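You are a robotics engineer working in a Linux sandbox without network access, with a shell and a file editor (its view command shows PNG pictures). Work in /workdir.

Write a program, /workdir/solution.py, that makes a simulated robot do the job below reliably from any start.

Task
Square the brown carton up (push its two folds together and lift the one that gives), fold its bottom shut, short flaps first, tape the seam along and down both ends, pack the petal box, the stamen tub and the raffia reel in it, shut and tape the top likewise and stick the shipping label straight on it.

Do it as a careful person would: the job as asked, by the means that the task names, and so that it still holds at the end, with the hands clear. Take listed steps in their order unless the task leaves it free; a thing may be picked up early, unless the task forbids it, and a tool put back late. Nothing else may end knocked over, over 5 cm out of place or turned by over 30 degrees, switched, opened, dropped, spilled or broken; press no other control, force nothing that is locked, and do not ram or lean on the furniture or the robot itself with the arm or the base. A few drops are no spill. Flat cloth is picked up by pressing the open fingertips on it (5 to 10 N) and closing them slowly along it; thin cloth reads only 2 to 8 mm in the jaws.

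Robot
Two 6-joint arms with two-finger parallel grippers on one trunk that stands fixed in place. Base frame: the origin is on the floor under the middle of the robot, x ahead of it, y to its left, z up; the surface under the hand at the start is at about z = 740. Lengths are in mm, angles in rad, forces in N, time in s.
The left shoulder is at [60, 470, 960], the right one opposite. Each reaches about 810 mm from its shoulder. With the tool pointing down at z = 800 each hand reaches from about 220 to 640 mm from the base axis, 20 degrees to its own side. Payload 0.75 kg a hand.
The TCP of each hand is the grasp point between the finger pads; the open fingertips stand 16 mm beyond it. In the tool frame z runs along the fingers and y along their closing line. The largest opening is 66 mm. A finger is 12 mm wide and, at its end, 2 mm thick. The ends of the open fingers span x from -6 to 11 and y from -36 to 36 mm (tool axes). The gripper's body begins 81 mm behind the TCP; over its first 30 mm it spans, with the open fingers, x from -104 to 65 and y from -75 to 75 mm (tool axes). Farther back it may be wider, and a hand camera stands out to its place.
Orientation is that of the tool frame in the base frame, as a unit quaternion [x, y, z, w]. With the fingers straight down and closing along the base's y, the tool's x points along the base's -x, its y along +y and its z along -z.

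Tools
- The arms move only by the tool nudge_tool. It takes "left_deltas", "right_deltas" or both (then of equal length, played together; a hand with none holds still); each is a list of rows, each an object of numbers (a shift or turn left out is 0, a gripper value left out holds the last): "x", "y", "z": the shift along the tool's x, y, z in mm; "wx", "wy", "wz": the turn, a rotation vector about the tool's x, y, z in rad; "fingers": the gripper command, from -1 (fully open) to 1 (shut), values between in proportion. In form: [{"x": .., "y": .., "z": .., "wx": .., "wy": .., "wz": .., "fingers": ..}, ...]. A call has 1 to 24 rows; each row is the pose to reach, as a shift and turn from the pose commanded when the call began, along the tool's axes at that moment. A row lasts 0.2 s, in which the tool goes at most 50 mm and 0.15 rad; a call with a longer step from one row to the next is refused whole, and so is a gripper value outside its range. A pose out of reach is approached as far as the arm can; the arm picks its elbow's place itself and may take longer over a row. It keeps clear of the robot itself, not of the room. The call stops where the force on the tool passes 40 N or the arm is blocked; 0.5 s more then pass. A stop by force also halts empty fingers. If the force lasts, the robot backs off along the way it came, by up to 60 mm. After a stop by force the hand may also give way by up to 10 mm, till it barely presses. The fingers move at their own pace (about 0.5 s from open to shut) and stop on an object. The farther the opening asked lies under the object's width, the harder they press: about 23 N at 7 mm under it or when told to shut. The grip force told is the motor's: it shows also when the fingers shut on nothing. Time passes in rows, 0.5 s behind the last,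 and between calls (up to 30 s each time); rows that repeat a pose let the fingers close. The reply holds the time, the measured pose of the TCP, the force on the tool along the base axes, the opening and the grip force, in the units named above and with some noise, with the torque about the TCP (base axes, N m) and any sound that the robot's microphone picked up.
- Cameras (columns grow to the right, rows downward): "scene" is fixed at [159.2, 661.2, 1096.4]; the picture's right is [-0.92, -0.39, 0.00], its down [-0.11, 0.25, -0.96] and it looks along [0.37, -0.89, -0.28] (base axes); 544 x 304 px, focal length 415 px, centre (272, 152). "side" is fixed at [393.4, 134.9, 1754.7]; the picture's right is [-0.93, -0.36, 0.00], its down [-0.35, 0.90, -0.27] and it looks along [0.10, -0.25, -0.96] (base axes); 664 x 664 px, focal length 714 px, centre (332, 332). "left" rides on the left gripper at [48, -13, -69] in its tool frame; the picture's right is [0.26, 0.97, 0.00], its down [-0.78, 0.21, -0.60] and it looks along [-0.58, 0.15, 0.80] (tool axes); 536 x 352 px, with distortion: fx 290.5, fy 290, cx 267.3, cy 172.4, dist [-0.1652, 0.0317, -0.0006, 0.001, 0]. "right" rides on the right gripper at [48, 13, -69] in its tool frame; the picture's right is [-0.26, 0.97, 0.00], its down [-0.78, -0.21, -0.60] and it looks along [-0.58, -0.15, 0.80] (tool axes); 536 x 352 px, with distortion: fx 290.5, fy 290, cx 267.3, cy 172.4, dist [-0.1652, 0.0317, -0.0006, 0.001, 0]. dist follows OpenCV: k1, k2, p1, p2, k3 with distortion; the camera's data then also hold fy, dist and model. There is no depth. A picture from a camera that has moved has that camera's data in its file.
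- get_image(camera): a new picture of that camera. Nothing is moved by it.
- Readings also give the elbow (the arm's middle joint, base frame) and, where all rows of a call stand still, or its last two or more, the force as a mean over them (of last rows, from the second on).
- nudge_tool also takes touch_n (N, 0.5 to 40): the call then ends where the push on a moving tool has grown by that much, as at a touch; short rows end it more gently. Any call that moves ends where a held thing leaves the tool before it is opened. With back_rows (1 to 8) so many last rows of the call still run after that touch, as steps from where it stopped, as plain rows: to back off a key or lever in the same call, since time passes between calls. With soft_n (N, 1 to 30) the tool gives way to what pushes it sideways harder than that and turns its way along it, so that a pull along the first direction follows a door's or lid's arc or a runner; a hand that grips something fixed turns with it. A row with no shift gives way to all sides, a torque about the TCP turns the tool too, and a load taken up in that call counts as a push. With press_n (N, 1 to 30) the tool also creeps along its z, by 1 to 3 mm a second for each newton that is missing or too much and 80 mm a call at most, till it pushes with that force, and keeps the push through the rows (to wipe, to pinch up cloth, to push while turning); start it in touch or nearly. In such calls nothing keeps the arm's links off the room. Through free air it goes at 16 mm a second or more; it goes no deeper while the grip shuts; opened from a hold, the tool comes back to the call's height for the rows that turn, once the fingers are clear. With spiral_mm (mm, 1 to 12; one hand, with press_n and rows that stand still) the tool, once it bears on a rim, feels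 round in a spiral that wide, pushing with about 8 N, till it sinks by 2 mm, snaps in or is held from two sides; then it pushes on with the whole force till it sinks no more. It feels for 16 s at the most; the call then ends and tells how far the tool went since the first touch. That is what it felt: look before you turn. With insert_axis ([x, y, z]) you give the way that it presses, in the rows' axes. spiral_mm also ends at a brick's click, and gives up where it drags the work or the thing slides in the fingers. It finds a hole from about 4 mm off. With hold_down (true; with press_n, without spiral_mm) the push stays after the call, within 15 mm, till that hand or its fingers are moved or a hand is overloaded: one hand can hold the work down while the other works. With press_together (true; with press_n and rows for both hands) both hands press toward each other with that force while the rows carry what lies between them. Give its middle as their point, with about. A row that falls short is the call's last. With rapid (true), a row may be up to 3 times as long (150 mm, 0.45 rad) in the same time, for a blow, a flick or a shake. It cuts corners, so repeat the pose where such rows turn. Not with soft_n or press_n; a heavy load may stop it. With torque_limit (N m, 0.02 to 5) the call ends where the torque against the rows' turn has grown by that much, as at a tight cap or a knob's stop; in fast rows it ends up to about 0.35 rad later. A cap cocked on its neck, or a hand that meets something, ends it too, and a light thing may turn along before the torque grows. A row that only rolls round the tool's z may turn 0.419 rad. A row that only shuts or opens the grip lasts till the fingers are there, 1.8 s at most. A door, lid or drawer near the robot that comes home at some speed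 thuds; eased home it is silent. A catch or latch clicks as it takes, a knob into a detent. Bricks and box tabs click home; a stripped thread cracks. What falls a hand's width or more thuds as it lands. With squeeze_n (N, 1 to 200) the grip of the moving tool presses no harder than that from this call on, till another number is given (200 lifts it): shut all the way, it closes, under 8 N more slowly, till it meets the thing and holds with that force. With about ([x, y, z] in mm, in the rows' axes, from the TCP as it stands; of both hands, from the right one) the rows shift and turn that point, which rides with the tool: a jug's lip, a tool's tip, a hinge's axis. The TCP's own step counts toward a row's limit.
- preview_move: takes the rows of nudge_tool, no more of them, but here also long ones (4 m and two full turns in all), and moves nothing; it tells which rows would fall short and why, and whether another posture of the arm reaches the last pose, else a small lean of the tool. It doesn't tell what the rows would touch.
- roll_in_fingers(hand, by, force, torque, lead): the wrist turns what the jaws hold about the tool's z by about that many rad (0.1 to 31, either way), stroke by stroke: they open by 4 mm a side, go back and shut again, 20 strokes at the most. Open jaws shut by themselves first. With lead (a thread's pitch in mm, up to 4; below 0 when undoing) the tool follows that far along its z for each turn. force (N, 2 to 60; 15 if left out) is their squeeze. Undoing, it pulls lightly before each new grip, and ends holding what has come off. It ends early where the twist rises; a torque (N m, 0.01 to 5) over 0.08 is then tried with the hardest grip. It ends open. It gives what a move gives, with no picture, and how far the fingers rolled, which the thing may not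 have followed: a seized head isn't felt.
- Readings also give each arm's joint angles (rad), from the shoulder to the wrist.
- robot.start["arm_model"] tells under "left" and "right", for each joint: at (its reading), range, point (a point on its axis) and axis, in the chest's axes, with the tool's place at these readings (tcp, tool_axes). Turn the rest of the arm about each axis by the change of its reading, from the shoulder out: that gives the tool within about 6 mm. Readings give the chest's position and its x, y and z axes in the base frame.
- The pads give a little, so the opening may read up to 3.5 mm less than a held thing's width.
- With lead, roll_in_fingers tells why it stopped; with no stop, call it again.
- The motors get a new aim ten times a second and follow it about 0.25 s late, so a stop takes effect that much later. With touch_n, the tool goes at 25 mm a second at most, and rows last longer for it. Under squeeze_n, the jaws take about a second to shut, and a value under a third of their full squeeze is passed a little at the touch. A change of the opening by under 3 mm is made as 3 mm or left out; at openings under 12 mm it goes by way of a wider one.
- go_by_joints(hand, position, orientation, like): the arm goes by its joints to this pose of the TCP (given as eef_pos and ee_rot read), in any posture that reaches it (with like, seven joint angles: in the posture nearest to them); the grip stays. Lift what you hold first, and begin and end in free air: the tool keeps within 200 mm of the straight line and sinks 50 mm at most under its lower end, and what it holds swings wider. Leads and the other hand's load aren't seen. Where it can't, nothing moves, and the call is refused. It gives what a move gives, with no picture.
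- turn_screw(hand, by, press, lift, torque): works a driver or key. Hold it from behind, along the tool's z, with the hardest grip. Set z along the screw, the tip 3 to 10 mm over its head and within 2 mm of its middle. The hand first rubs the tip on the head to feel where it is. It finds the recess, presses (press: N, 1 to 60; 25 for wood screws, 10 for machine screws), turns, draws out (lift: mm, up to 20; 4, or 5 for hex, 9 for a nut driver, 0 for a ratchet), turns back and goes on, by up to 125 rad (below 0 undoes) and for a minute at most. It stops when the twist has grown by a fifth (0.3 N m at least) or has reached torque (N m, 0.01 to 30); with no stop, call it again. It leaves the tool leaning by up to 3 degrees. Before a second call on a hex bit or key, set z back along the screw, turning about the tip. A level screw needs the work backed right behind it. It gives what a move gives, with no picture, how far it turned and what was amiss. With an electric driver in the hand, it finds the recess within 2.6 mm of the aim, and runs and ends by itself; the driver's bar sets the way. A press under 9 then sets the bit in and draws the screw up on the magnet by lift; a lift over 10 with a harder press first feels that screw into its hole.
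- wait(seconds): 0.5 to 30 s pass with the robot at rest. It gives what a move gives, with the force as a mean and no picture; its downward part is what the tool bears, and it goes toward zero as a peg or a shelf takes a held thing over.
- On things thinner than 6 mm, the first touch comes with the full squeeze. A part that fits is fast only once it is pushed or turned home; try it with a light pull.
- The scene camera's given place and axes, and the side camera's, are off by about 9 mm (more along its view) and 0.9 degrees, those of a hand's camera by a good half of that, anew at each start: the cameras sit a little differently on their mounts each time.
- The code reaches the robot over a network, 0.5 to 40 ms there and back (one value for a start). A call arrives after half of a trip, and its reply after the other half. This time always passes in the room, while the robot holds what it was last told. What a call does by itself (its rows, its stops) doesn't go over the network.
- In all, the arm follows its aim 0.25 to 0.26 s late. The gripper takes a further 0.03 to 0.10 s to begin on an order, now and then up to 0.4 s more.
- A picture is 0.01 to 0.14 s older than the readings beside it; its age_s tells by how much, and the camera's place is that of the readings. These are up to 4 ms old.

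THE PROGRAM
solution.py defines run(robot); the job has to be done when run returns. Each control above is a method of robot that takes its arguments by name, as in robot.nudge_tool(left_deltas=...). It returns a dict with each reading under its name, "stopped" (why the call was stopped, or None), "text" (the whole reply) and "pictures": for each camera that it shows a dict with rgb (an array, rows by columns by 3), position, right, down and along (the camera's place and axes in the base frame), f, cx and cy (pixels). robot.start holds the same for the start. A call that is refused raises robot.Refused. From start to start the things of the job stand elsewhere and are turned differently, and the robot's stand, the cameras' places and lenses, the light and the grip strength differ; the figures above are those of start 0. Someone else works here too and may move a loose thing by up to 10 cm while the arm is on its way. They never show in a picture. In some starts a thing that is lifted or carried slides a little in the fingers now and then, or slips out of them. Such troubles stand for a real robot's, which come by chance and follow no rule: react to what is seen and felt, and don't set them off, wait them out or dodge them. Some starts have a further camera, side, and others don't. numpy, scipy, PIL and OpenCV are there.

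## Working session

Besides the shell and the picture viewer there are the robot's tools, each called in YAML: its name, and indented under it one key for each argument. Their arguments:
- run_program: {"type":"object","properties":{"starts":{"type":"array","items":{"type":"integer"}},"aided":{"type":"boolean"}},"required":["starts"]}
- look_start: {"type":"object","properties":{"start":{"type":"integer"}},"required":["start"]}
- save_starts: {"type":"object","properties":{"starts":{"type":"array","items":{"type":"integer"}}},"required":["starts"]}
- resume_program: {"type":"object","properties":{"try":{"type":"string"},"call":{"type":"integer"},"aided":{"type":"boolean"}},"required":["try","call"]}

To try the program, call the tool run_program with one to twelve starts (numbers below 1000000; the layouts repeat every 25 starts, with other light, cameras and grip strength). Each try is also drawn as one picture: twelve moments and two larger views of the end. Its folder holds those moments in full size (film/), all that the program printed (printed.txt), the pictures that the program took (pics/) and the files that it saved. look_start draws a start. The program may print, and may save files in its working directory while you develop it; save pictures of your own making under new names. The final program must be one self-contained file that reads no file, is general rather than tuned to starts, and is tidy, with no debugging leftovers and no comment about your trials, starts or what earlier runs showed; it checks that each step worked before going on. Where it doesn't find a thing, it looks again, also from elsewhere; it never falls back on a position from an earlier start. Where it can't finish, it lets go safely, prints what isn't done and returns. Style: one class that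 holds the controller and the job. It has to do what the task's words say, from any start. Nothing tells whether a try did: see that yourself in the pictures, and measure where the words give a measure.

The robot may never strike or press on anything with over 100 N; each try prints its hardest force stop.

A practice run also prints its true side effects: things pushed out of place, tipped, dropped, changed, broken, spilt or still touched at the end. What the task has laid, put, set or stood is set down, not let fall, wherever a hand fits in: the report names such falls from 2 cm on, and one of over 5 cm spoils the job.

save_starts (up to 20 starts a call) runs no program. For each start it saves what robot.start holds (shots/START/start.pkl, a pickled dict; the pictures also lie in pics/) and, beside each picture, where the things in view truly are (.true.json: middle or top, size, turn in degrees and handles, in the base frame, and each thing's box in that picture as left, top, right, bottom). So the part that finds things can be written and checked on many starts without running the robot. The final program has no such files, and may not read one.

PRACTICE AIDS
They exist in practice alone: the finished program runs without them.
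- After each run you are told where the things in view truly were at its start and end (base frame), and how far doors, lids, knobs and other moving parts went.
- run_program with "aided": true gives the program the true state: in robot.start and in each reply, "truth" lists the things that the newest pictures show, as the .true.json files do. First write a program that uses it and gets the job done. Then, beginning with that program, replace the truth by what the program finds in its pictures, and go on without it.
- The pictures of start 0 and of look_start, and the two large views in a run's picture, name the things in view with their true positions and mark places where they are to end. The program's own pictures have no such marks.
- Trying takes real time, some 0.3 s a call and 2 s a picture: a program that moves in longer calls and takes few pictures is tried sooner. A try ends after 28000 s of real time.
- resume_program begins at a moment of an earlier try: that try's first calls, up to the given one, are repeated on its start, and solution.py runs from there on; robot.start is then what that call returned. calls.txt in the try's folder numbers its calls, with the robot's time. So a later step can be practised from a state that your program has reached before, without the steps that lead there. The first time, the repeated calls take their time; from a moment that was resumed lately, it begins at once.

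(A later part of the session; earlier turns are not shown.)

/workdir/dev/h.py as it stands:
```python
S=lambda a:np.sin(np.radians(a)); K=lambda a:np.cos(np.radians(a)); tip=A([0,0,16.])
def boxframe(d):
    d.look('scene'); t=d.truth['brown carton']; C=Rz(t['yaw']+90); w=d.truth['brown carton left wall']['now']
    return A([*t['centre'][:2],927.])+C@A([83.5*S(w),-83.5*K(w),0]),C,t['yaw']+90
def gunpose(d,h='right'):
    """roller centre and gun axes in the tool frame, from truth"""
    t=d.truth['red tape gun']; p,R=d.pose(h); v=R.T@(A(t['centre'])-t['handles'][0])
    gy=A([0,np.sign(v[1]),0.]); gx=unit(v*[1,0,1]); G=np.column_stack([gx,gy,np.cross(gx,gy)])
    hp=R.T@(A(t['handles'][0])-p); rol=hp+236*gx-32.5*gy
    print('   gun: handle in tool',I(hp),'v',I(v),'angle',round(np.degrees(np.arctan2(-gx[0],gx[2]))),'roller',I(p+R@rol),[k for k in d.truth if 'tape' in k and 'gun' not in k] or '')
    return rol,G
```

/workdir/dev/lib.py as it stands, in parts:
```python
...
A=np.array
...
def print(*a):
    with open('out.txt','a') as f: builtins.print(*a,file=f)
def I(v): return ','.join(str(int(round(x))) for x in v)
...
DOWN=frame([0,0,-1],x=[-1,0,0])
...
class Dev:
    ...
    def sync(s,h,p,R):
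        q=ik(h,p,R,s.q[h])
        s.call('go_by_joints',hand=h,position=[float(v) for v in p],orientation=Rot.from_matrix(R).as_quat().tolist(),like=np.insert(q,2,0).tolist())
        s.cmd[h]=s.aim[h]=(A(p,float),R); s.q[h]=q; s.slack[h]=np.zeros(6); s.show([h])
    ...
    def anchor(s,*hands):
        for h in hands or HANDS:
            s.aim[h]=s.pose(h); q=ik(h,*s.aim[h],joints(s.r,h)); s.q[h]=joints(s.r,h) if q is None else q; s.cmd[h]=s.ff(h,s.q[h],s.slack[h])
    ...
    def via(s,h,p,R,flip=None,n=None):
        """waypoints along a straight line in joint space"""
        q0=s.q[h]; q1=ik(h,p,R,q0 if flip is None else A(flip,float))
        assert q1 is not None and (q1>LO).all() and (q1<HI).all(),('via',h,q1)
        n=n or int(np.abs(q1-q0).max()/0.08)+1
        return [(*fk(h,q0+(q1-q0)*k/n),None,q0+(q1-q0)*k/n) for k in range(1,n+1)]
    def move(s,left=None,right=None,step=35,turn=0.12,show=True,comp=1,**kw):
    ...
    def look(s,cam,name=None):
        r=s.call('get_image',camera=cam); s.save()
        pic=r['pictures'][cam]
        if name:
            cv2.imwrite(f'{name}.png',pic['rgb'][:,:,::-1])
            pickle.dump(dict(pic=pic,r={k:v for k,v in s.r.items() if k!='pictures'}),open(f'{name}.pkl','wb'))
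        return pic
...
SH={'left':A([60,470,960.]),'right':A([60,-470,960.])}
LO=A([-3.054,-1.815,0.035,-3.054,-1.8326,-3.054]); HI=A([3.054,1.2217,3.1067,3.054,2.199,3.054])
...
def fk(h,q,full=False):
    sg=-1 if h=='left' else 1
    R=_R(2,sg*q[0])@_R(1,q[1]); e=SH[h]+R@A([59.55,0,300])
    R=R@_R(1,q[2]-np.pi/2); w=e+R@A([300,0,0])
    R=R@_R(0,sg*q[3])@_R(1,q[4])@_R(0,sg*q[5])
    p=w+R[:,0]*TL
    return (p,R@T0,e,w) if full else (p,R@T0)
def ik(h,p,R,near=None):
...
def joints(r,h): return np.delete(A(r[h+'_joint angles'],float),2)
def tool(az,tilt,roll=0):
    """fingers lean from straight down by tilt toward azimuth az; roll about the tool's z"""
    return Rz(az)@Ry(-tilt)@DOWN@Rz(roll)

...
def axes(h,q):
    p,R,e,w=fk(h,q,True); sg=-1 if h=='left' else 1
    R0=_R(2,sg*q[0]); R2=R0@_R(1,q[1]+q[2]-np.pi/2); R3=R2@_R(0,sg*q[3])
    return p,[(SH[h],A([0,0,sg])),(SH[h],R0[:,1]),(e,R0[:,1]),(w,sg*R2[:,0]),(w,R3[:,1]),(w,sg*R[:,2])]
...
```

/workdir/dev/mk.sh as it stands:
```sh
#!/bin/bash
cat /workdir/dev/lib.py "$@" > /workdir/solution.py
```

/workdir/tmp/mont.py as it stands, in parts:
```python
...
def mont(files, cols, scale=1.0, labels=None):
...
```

View /workdir/tmp/a.png

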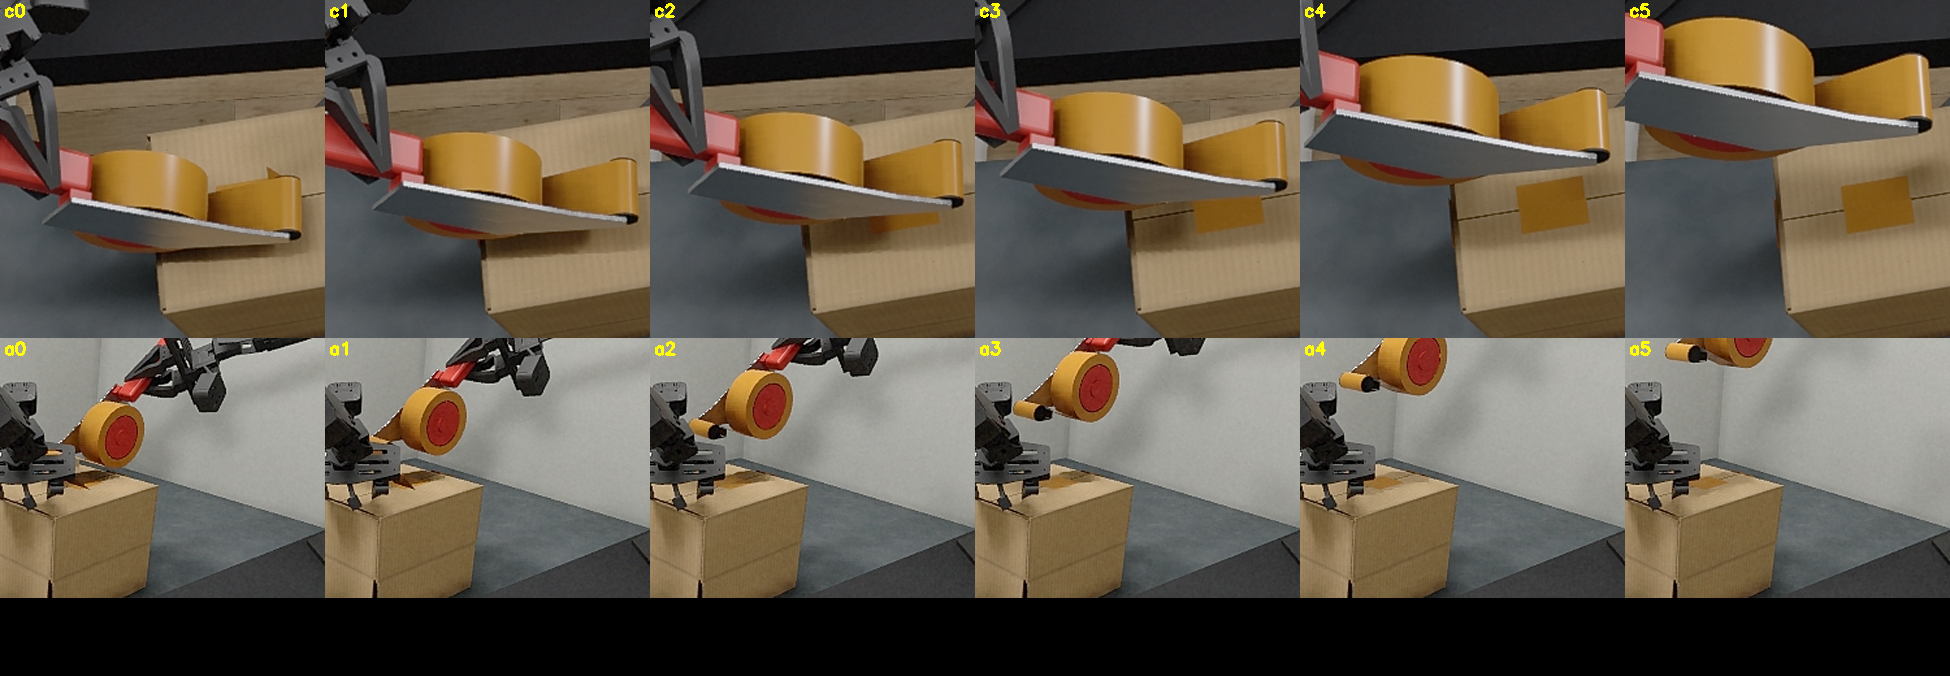

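```bash
cd /workdir
python3 - <<'E'
import cv2,glob,sys,os
sys.path.insert(0,'tmp'); from mont import mont
cv2.imwrite('tmp/a.png',mont([f'shots/{i}/pics/000_scene.png' for i in range(30)],6,0.6,list(range(30))))
print([i for i in range(30) if os.path.exists(f'shots/{i}/pics/000_side.png')])
E
```

```text
[0, 1, 2, 3, 4, 5, 6, 7, 8, 9, 10, 11, 12, 13, 14, 15, 16, 17, 18, 19, 20, 21, 22, 23, 24, 25, 26, 27, 28, 29]
```

View /workdir/tmp/a.png

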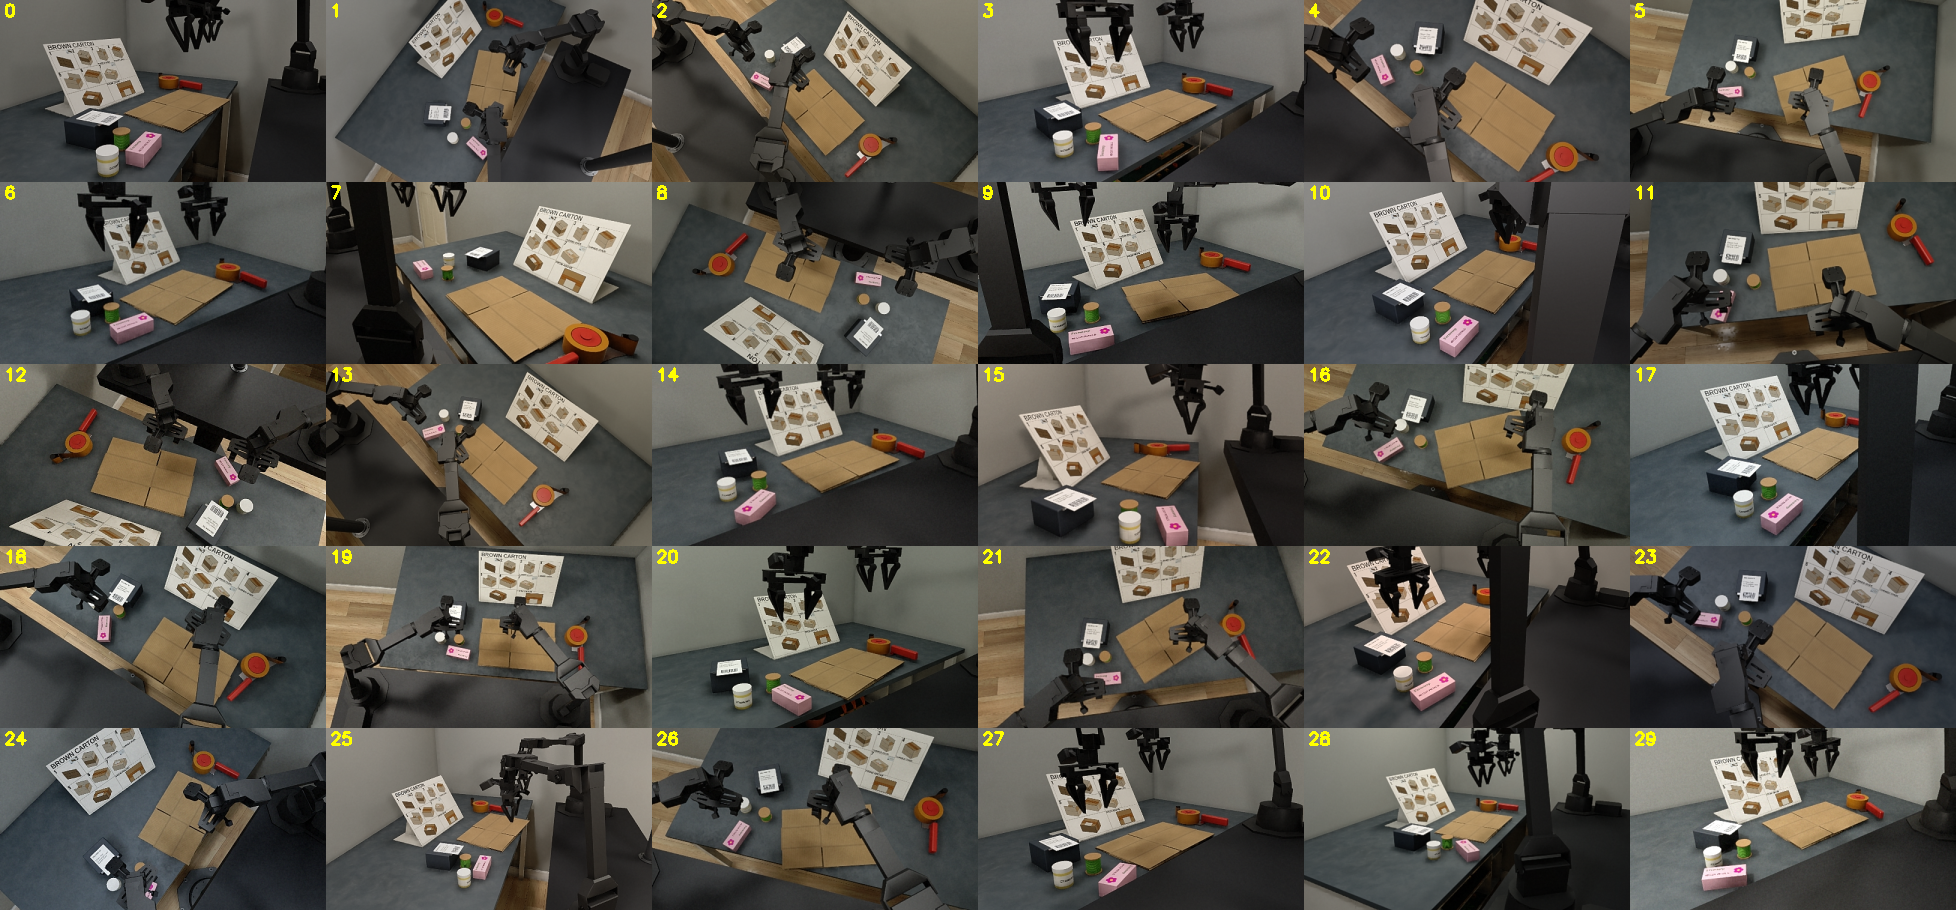

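```bash
cd /workdir; cat > dev/e30.py <<'E'
def run(robot):
    d=Dev(robot); rng=np.random.default_rng(1)
    d.sync('right',[300,-500,1050],DOWN)
    t=d.truth['petal box']; a=(t['yaw']+45+90)%180-90-45; R=tool(a,0); g=A([*t['centre'][:2],768.])
    d.sync('left',g+[0,0,130],R); d.anchor('left'); d.look('left'); g[:2]=d.truth['petal box']['centre'][:2]
    d.move(left=[(g+[0,0,60],R,-1),(g,R)],step=15); d.move(left=[(None,None,1)]*3); D=[]
    def rec():
        d.look('left'); D.append(dict(q=joints(d.r,'left'),t=dict(d.truth['petal box']),slack=d.slack['left'].copy(),w=d.r['left_gripper_width']))
    d.move(left=(g+[0,0,20],R)); rec(); d.move(left=(g+[0,0,220],R)); rec()
    while len(D)<50:
        p=rng.uniform([280,-100,930],[520,330,1080]); R=tool(rng.uniform(-110,20),rng.uniform(0,70),rng.uniform(-150,150))
        q=ik('left',p,R,[0,0,1,0,1,0])
        if q is None or not((q>LO+0.15).all() and (q<HI-0.15).all()) or q[2]<0.4 or abs(q[3])>1.9 or q[4]<0.1: continue
        W=d.via('left',p,R,q)
        if min(w[0][2] for w in W)<915 or max(w[0][0] for w in W)>540: continue
        d.move(left=W,show=False); rec()
    pickle.dump(D,open('D.pkl','wb'))
E
dev/mk.sh dev/h.py dev/e30.py; V=1 python3 dev/mock.py 22 | grep -v TEXT | head -8
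```

```text
mock ok
[1] r p=299,-500,1046 e=-1,0,-4 F=0,0,0
[2] l p=324,305,892 e=-3,2,-6 F=0,0,0
[4] l p=322,306,762 e=-5,3,-6 F=0,0,0
[5] l p=322,306,762 e=-5,3,-6 F=0,0,0
[6] l p=329,302,793 e=2,-1,5 F=0,0,0
[8] l p=328,302,995 e=1,-1,7 F=0,0,0
```

run_program:
  starts: [22,47,9]
  aided: true

```text
start 22: the program ran to its end; ended at 343 s after 141 calls; force stops 0; side effects: order petals is still touched; picture: runs/048_start22/film.png
truly, at the start (base frame, mm): brown carton middle [435.0, -15.0, 742.0], turned -90.0 degrees; petal box middle [327.0, 303.0, 760.0], turned -109.0 degrees; brown carton inside top [390.0, -15.0, 828.0], turned -90.0 degrees; stamen tub middle [425.0, 315.0, 769.0], turned -90.0 degrees; raffia reel middle [425.0, 215.0, 765.0], turned -90.0 degrees; shipping label middle [549.0, 255.0, 815.0], turned -90.0 degrees; label feeder middle [575.0, 255.0, 777.0], turned -90.0 degrees; brown carton back bottom flap middle [341.0, -185.0, 752.0], turned to 0.0 degrees (shut 90.0, open 0.0); brown carton front bottom flap middle [341.0, -15.0, 742.0], turned to 0.0 degrees (shut 90.0, open 0.0); brown carton left bottom flap middle [345.0, 20.0, 749.0], turned to 0.0 degrees (shut 90.0, open 0.0); brown carton back wall middle [435.0, -185.0, 752.0], turned to 178.0 degrees (shut 90.0, open 0.0); brown carton left wall middle [435.0, 20.0, 749.0], turned to 2.0 degrees (shut 90.0, open 0.0); brown carton back top flap middle [529.0, -185.0, 752.0], turned to 0.0 degrees (shut 90.0, open 0.0); brown carton front top flap middle [529.0, -15.0, 742.0], turned to 0.0 degrees (shut 90.0, open 0.0); brown carton left top flap middle [525.0, 20.0, 749.0], turned to 0.0 degrees (shut 90.0, open 0.0); red tape gun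 middle [460.0, -419.0, 769.0], turned 0.0 degrees
truly, at the end (base frame, mm): brown carton middle [435.0, -15.0, 742.0], turned -90.0 degrees; petal box middle [470.0, 244.0, 984.0], turned -134.0 degrees; brown carton inside top [390.0, -15.0, 828.0], turned -90.0 degrees; stamen tub middle [425.0, 315.0, 769.0], turned -90.0 degrees; raffia reel middle [425.0, 215.0, 765.0], turned -90.0 degrees; shipping label middle [549.0, 255.0, 815.0], turned -90.0 degrees; label feeder middle [575.0, 255.0, 777.0], turned -90.0 degrees; brown carton left wall middle [435.0, 20.0, 749.0], turned to 2.0 degrees (shut 90.0, open 0.0); brown carton left top flap middle [525.0, 20.0, 749.0], turned to 0.0 degrees (shut 90.0, open 0.0); brown carton left bottom flap middle [345.0, 20.0, 749.0], turned to 0.0 degrees (shut 90.0, open 0.0); red tape gun middle [460.0, -419.0, 769.0], turned 0.0 degrees; brown carton front top flap middle [529.0, -15.0, 742.0], turned to 0.0 degrees (shut 90.0, open 0.0); brown carton front bottom flap middle [341.0, -15.0, 742.0], turned to 0.0 degrees (shut 90.0, open 0.0); brown carton right bottom flap middle [345.0, -220.0, 745.0], turned to -0.0 degrees (shut 90.0, open 0.0); brown carton right wall middle [435.0, -220.0, 745.0], turned to 2.0 degrees (shut 90.0, open 0.0); brown carton back bottom flap middle [341.0, -185.0, 752.0], turned to 0.0 degrees (shut 90.0, open 0.0)
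truly, parts that move: brown carton back bottom flap turns from 90 (shut) to 0 (open) degrees: 0 at the start, 0 to 0 on the way, 0 at the end; brown carton front bottom flap turns from 90 (shut) to 0 (open) degrees: 0 at the start, 0 to 0 on the way, 0 at the end; brown carton left bottom flap turns from 90 (shut) to 0 (open) degrees: 0 at the start, 0 to 0 on the way, 0 at the end; brown carton back wall turns from 90 (shut) to 0 (open) degrees: 178 at the start, 178 to 178 on the way, 178 at the end; brown carton left wall turns from 90 (shut) to 0 (open) degrees: 2 at the start, 2 to 2 on the way, 2 at the end; brown carton back top flap turns from 90 (shut) to 0 (open) degrees: 0 at the start, 0 to 0 on the way, 0 at the end; brown carton front top flap turns from 90 (shut) to 0 (open) degrees: 0 at the start, 0 to 0 on the way, 0 at the end; brown carton left top flap turns from 90 (shut) to 0 (open) degrees: 0 at the start, 0 to 0 on the way, 0 at the end

start 47: the program ran to its end; ended at 339 s after 141 calls; force stops 0; side effects: order petals is still touched; picture: runs/048_start47/film.png
truly, at the start (base frame, mm): brown carton middle [435.0, -15.0, 742.0], turned -90.0 degrees; petal box middle [327.0, 303.0, 760.0], turned -109.0 degrees; brown carton inside top [390.0, -15.0, 828.0], turned -90.0 degrees; stamen tub middle [425.0, 315.0, 769.0], turned -90.0 degrees; raffia reel middle [425.0, 215.0, 765.0], turned -90.0 degrees; shipping label middle [549.0, 255.0, 815.0], turned -90.0 degrees; brown carton front bottom flap middle [341.0, -15.0, 742.0], turned to 0.0 degrees (shut 90.0, open 0.0); brown carton back bottom flap middle [341.0, -185.0, 752.0], turned to 0.0 degrees (shut 90.0, open 0.0); brown carton left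 bottom flap middle [345.0, 20.0, 749.0], turned to 0.0 degrees (shut 90.0, open 0.0); brown carton back wall middle [435.0, -185.0, 752.0], turned to 178.0 degrees (shut 90.0, open 0.0); brown carton left wall middle [435.0, 20.0, 749.0], turned to 2.0 degrees (shut 90.0, open 0.0); label feeder middle [575.0, 255.0, 777.0], turned -90.0 degrees; brown carton front top flap middle [529.0, -15.0, 742.0], turned to 0.0 degrees (shut 90.0, open 0.0); brown carton back top flap middle [529.0, -185.0, 752.0], turned to 0.0 degrees (shut 90.0, open 0.0); brown carton left top flap middle [525.0, 20.0, 749.0], turned to 0.0 degrees (shut 90.0, open 0.0); brown carton right top flap middle [525.0, -220.0, 745.0], turned to -0.0 degrees (shut 90.0, open 0.0)
truly, at the end (base frame, mm): brown carton middle [435.0, -15.0, 742.0], turned -90.0 degrees; petal box middle [443.0, 239.0, 986.0], turned -119.0 degrees; brown carton inside top [390.0, -15.0, 828.0], turned -90.0 degrees; stamen tub middle [425.0, 315.0, 769.0], turned -90.0 degrees; raffia reel middle [425.0, 215.0, 765.0], turned -90.0 degrees; shipping label middle [549.0, 255.0, 815.0], turned -90.0 degrees; label feeder middle [575.0, 255.0, 777.0], turned -90.0 degrees; brown carton left wall middle [435.0, 20.0, 749.0], turned to 2.0 degrees (shut 90.0, open 0.0); brown carton left top flap middle [525.0, 20.0, 749.0], turned to 0.0 degrees (shut 90.0, open 0.0); brown carton left bottom flap middle [345.0, 20.0, 749.0], turned to 0.0 degrees (shut 90.0, open 0.0); red tape gun middle [460.0, -420.0, 769.0], turned 0.0 degrees; brown carton front top flap middle [529.0, -15.0, 742.0], turned to 0.0 degrees (shut 90.0, open 0.0); brown carton front bottom flap middle [341.0, -15.0, 742.0], turned to 0.0 degrees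 (shut 90.0, open 0.0); brown carton right bottom flap middle [345.0, -220.0, 745.0], turned to -0.0 degrees (shut 90.0, open 0.0); brown carton right wall middle [435.0, -220.0, 745.0], turned to 2.0 degrees (shut 90.0, open 0.0); brown carton back bottom flap middle [341.0, -185.0, 752.0], turned to 0.0 degrees (shut 90.0, open 0.0)
truly, parts that move: brown carton front bottom flap turns from 90 (shut) to 0 (open) degrees: 0 at the start, 0 to 0 on the way, 0 at the end; brown carton back bottom flap turns from 90 (shut) to 0 (open) degrees: 0 at the start, 0 to 0 on the way, 0 at the end; brown carton left bottom flap turns from 90 (shut) to 0 (open) degrees: 0 at the start, 0 to 0 on the way, 0 at the end; brown carton back wall turns from 90 (shut) to 0 (open) degrees: 178 at the start, 178 to 178 on the way, 178 at the end; brown carton left wall turns from 90 (shut) to 0 (open) degrees: 2 at the start, 2 to 2 on the way, 2 at the end; brown carton front top flap turns from 90 (shut) to 0 (open) degrees: 0 at the start, 0 to 0 on the way, 0 at the end; brown carton back top flap turns from 90 (shut) to 0 (open) degrees: 0 at the start, 0 to 0 on the way, 0 at the end; brown carton left top flap turns from 90 (shut) to 0 (open) degrees: 0 at the start, 0 to 0 on the way, 0 at the end

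start 9: the program ran to its end; ended at 338 s after 141 calls; force stops 0; side effects: order petals is still touched; picture: runs/048_start9/film.png
truly, at the start (base frame, mm): brown carton middle [433.0, -36.0, 742.0], turned -104.0 degrees; petal box middle [319.0, 286.0, 760.0], turned -106.0 degrees; brown carton inside top [390.0, -25.0, 828.0], turned -104.0 degrees; stamen tub middle [453.0, 343.0, 769.0], turned -90.0 degrees; raffia reel middle [442.0, 235.0, 765.0], turned -84.0 degrees; shipping label middle [560.0, 308.0, 815.0], turned -118.0 degrees; brown carton left bottom flap middle [354.0, 19.0, 749.0], turned to 0.0 degrees (shut 90.0, open 0.0); brown carton front bottom flap middle [342.0, -14.0, 742.0], turned to 0.0 degrees (shut 90.0, open 0.0); brown carton left wall middle [441.0, -2.0, 749.0], turned to 2.0 degrees (shut 90.0, open 0.0); brown carton back bottom flap middle [302.0, -179.0, 752.0], turned to 0.0 degrees (shut 90.0, open 0.0); brown carton back wall middle [393.0, -201.0, 752.0], turned to 178.0 degrees (shut 90.0, open 0.0); brown carton left top flap middle [529.0, -23.0, 749.0], turned to 0.0 degrees (shut 90.0, open 0.0); brown carton front top flap middle [524.0, -58.0, 742.0], turned to 0.0 degrees (shut 90.0, open 0.0); brown carton back top flap middle [484.0, -223.0, 752.0], turned to 0.0 degrees (shut 90.0, open 0.0); label feeder middle [583.0, 296.0, 777.0], turned -118.0 degrees; carton leaflet middle [776.0, -47.0, 873.0], turned -77.0 degrees
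truly, at the end (base frame, mm): brown carton middle [433.0, -36.0, 742.0], turned -104.0 degrees; petal box middle [442.0, 262.0, 970.0], turned -108.0 degrees; brown carton inside top [390.0, -25.0, 828.0], turned -104.0 degrees; stamen tub middle [453.0, 343.0, 769.0], turned -90.0 degrees; raffia reel middle [442.0, 235.0, 765.0], turned -84.0 degrees; shipping label middle [560.0, 308.0, 815.0], turned -118.0 degrees; label feeder middle [583.0, 296.0, 777.0], turned -118.0 degrees; brown carton left bottom flap middle [354.0, 19.0, 749.0], turned to 0.0 degrees (shut 90.0, open 0.0); brown carton left wall middle [441.0, -2.0, 749.0], turned to 2.0 degrees (shut 90.0, open 0.0); brown carton left top flap middle [529.0, -23.0, 749.0], turned to 0.0 degrees (shut 90.0, open 0.0); brown carton front bottom flap middle [342.0, -14.0, 742.0], turned to 0.0 degrees (shut 90.0, open 0.0); red tape gun middle [550.0, -487.0, 769.0], turned 9.0 degrees; brown carton right wall middle [384.0, -235.0, 745.0], turned to 2.0 degrees (shut 90.0, open 0.0); brown carton front top flap middle [524.0, -58.0, 742.0], turned to 0.0 degrees (shut 90.0, open 0.0); brown carton right top flap middle [472.0, -256.0, 745.0], turned to -0.0 degrees (shut 90.0, open 0.0); brown carton back wall middle [393.0, -201.0, 752.0], turned to 178.0 degrees (shut 90.0, open 0.0)
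truly, parts that move: brown carton left bottom flap turns from 90 (shut) to 0 (open) degrees: 0 at the start, 0 to 0 on the way, 0 at the end; brown carton front bottom flap turns from 90 (shut) to 0 (open) degrees: 0 at the start, 0 to 0 on the way, 0 at the end; brown carton left wall turns from 90 (shut) to 0 (open) degrees: 2 at the start, 2 to 2 on the way, 2 at the end; brown carton back bottom flap turns from 90 (shut) to 0 (open) degrees: 0 at the start, 0 to 0 on the way, 0 at the end; brown carton back wall turns from 90 (shut) to 0 (open) degrees: 178 at the start, 178 to 178 on the way, 178 at the end; brown carton left top flap turns from 90 (shut) to 0 (open) degrees: 0 at the start, 0 to 0 on the way, 0 at the end; brown carton front top flap turns from 90 (shut) to 0 (open) degrees: 0 at the start, 0 to 0 on the way, 0 at the end; brown carton back top flap turns from 90 (shut) to 0 (open) degrees: 0 at the start, 0 to 0 on the way, 0 at the end
```

```bash
cd /workdir; cat > tmp/err.py <<'E'
exec(open('dev/lib.py').read()); import builtins; print=builtins.print
from scipy.optimize import least_squares
def torq(h,q):
    p,R,e,w=fk(h,q,True); _,ax=axes(h,q)
    ms=[(7.8,(SH[h]+e)/2),(7.4,(e+w)/2),(7.8,w+R[:,2]*90-R[:,0]*8)]
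    return A([sum(np.cross(c-o,[0,0,-m*1e-3])@a for m,c in ms[(0,0,1,2,2,2)[j]:]) for j,(o,a) in enumerate(ax)])
for run in ('048_start22','048_start47','048_start9'):
    D=pickle.load(open(f'runs/{run}/D.pkl','rb')); h='left'
    print(run)
    if run.endswith('22'):
      for r in D[:14]:
        p,R=fk(h,r['q']); print(I(np.degrees(r['q'])),'|',I(R.T@(A(r['t']['centre'])-p)),'|',r['t']['tilt'],round(np.degrees(np.arccos(-R[2,2]))),r['t']['yaw'],round(np.degrees(np.arctan2(R[1,0],R[0,0]))),r['w'])
    T=A([torq(h,r['q']) for r in D])
    def res(x,m):
        out=[]
        for k,(r,t) in enumerate(zip(D,T)):
            q=r['q']+x[:6]*1e-3+(x[9:15]*1e-3*t if 'f' in m else 0)+(x[15:21]*1e-3*np.tanh(t/0.05) if 'b' in m else 0)+(x[21:27]*1e-3*r['slack'] if 's' in m else 0)
            p,R=fk(h,q); out.append(p+R@(x[6:9]+x[27:30]*k/50)+(x[30:33] if 'o' in m else 0)-r['t']['centre'])
        return np.r_[np.ravel(out),x[:6]*0.01,x[9:27]*0.01,x[27:]*0.05]
    for m in ('','f','fb','fbs','fbso'):
        s=least_squares(res,np.zeros(33),args=(m,)); e=s.fun[:3*len(D)].reshape(-1,3)
        print(m.ljust(5),'rms',e.std(0),'off',s.x[:6],'g',s.x[6:9],'flex',s.x[9:15],'bl',s.x[15:21],'sl',s.x[21:27],'drift',s.x[27:30],'o',s.x[30:])
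E
python3 tmp/err.py
```

```text
048_start22
32,15,129,0,35,-77 | 1,3,10 | 0 1 -109.0 71 51.6
32,-8,112,0,75,-77 | 7,5,8 | 2 1 -107.0 71 51.6
34,-3,117,-20,52,80 | 11,-11,5 | 29 22 40.0 -142 51.6
28,34,61,53,77,-100 | 13,-6,24 | 50 53 -121.0 54 51.3
37,-1,107,3,64,13 | 6,-5,10 | 14 10 -20.0 158 51.3
68,39,46,-38,72,-62 | -3,11,-3 | 45 44 -124.0 54 51.3
39,-2,115,50,55,164 | 3,-1,19 | 39 45 157.0 -24 51.3
54,21,68,-7,55,-64 | -4,3,7 | 37 37 -122.0 57 51.3
46,-12,109,-9,72,-51 | 2,5,6 | 16 14 -97.0 81 51.3
81,42,45,-61,85,92 | 6,-17,-9 | 68 62 32.0 -160 51.3
77,38,57,-58,62,144 | 27,-13,-5 | 66 59 62.0 -120 51.3
52,4,87,-10,85,74 | 10,-9,7 | 17 11 24.0 -159 51.3
28,38,51,47,82,151 | 6,0,24 | 41 47 138.0 -43 51.3
4,8,101,59,66,-11 | 19,8,19 | 53 54 11.0 -170 51.3
      rms [2.5 2.8 3.7] off [ 39.7  -5.4   8.9 -72.3 -40.9   0. ] g [10.  -1.3  3.2] flex [ 0.  0. -0.  0.  0.  0.] bl [-0. -0.  0.  0. -0. -0.] sl [-0. -0. -0.  0. -0.  0.] drift [-0.4  2.5 25.7] o [0. 0. 0.]
f     rms [2.3 2.9 3.5] off [ 40.1 -28.9  32.3 -72.5 -47.6  -0.7] g [ 9.6 -1.1  5.8] flex [  0.    2.1  -4.7  21.4  12.3 -11.9] bl [-0. -0.  0. -0. -0.  0.] sl [-0. -0. -0.  0. -0.  0.] drift [ 0.1  2.1 26.3] o [0. 0. 0.]
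fb    rms [2.4 2.8 3.5] off [ 40.3 -16.   17.9 -72.7 -47.   -0.1] g [ 9.6 -0.9  6.3] flex [-0.   2.3 -5.5 23.1 32.9 -4.3] bl [ -0.  -15.9  18.1   0.4  -6.3 -46.4] sl [ 0.  0.  0. -0. -0.  0.] drift [-0.1  2.  26.4] o [0. 0. 0.]
fbs   rms [2.4 2.8 3.5] off [ 40.2 -14.8  17.9 -72.5 -46.3   0.1] g [ 9.4 -0.9  6.3] flex [-0.   2.  -5.6 24.5 33.2 -4.3] bl [  0.  -14.9  18.   -0.   -6.3 -50.5] sl [ 0.2  0.9  0.4  1.4  1.3 25.6] drift [ 0.4  1.9 26.3] o [0. 0. 0.]
fbso  rms [2.  1.8 3.3] off [ 20.9 -10.5   5.4 -74.2 -45.8   0.4] g [ 9.4 -0.2  6.5] flex [-0.   1.7 -4.6  8.3 39.4 -4.1] bl [  0.  -10.9   5.1  -0.5  -6.8 -55. ] sl [  0.   -0.2  -0.9   0.1   0.6 -16. ] drift [ 0.2  0.6 26.3] o [-11.2  -3.   -5.3]
048_start47
      rms [1.6 1.8 0.8] off [ 40.8  -0.2   2.8 -73.6 -33.8  -0.1] g [ 8.8 -0.6  0.4] flex [-0.  0. -0.  0.  0.  0.] bl [-0.  0.  0.  0. -0.  0.] sl [ 0.  0.  0.  0.  0. -0.] drift [-0.1  1.  -0. ] o [0. 0. 0.]
f     rms [1.4 1.8 0.7] off [ 40.6  -8.2   9.1 -73.6 -35.7   0.2] g [ 8.9 -0.6  0.5] flex [ -0.    0.9  -0.8  -2.6 -17.6  -2.9] bl [ 0.  0.  0. -0. -0.  0.] sl [ 0. -0. -0.  0.  0.  0.] drift [0.3 1.  0. ] o [0. 0. 0.]
fb    rms [1.4 1.8 0.6] off [ 40.7  -4.7   5.1 -73.7 -35.6  -0.2] g [ 8.8 -0.6  0.8] flex [ 0.   1.  -1.  -5.3 -9.1 -2. ] bl [-0.  -4.8  5.   1.8 -2.1 -7.8] sl [ 0. -0.  0. -0. -0.  0.] drift [0.2 0.9 0.1] o [0. 0. 0.]
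fbs   rms [1.3 1.8 0.7] off [ 40.8  -2.6   4.4 -74.  -31.9  -0.1] g [ 8.8 -0.7  0.2] flex [ -0.    0.8  -1.5  -8.9 -13.9  -2.7] bl [  0.   -2.4   4.3   1.8  -1.3 -25.9] sl [-0.4  0.9  1.5 -0.6  0.1 28.2] drift [ 0.3  1.  -0. ] o [0. 0. 0.]
fbso  rms [0.4 0.4 0.4] off [ 23.3   2.5  -5.5 -76.1 -32.4  -0. ] g [ 8.6 -0.   1.1] flex [-0.   0.2  0.2 -9.5 -4.1 -1.5] bl [  0.    2.4  -5.5   1.3  -0.5 -16. ] sl [ -0.3  -0.2   0.1  -0.7  -0.2 -12.6] drift [ 0.3 -0.3  0. ] o [-9.3 -3.7 -1.3]
048_start9
      rms [1.1 1.  0.6] off [-19.7   3.9  -3.7  34.6  22.1  -0.1] g [-10.6   2.2  -3.7] flex [0. 0. 0. 0. 0. 0.] bl [-0.  0. -0.  0.  0.  0.] sl [-0. -0. -0.  0. -0.  0.] drift [ 0.3 -1.6  0.2] o [0. 0. 0.]
f     rms [1.  1.1 0.6] off [-19.6   7.8  -5.2  34.6  22.1   0.1] g [-10.6   2.3  -4.1] flex [ 0.  -0.4  0.1 -5.5  7.3  1.5] bl [ 0. -0. -0.  0.  0.  0.] sl [ 0.  0. -0. -0.  0.  0.] drift [ 0.2 -1.6  0.2] o [0. 0. 0.]
fb    rms [1.  1.1 0.5] off [-19.6   4.   -2.6  34.9  22.1   0. ] g [-10.6   2.3  -4.2] flex [-0.  -0.4  0.2 -1.2  6.5 -0.3] bl [ 0.   4.  -2.7 -2.2 -0.1 13.4] sl [-0. -0.  0. -0. -0.  0.] drift [ 0.2 -1.7  0.2] o [0. 0. 0.]
fbs   rms [0.9 1.1 0.5] off [-19.8   2.4  -2.1  35.1  19.4   0.1] g [-10.6   2.4  -3.7] flex [-0.  -0.3  0.5  1.4 10.9 -0.5] bl [-0.   2.3 -2.  -2.5 -0.8  1.8] sl [ 0.5 -0.5 -1.1 -0.2 -0.1 16.1] drift [ 0.  -1.7  0.2] o [0. 0. 0.]
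fbso  rms [0.4 0.4 0.5] off [-9.3  0.5  1.3 37.3 18.6 -0. ] g [-10.3   2.   -4.1] flex [-0.   0.  -0.1 -4.4  1.6  0.8] bl [ 0.   0.5  1.4 -2.  -1.6 23.7] sl [-0.   0.3  0.1  0.1 -0.3 -5.6] drift [ 0.1 -0.8  0. ] o [4.7 3.2 0.2]
```

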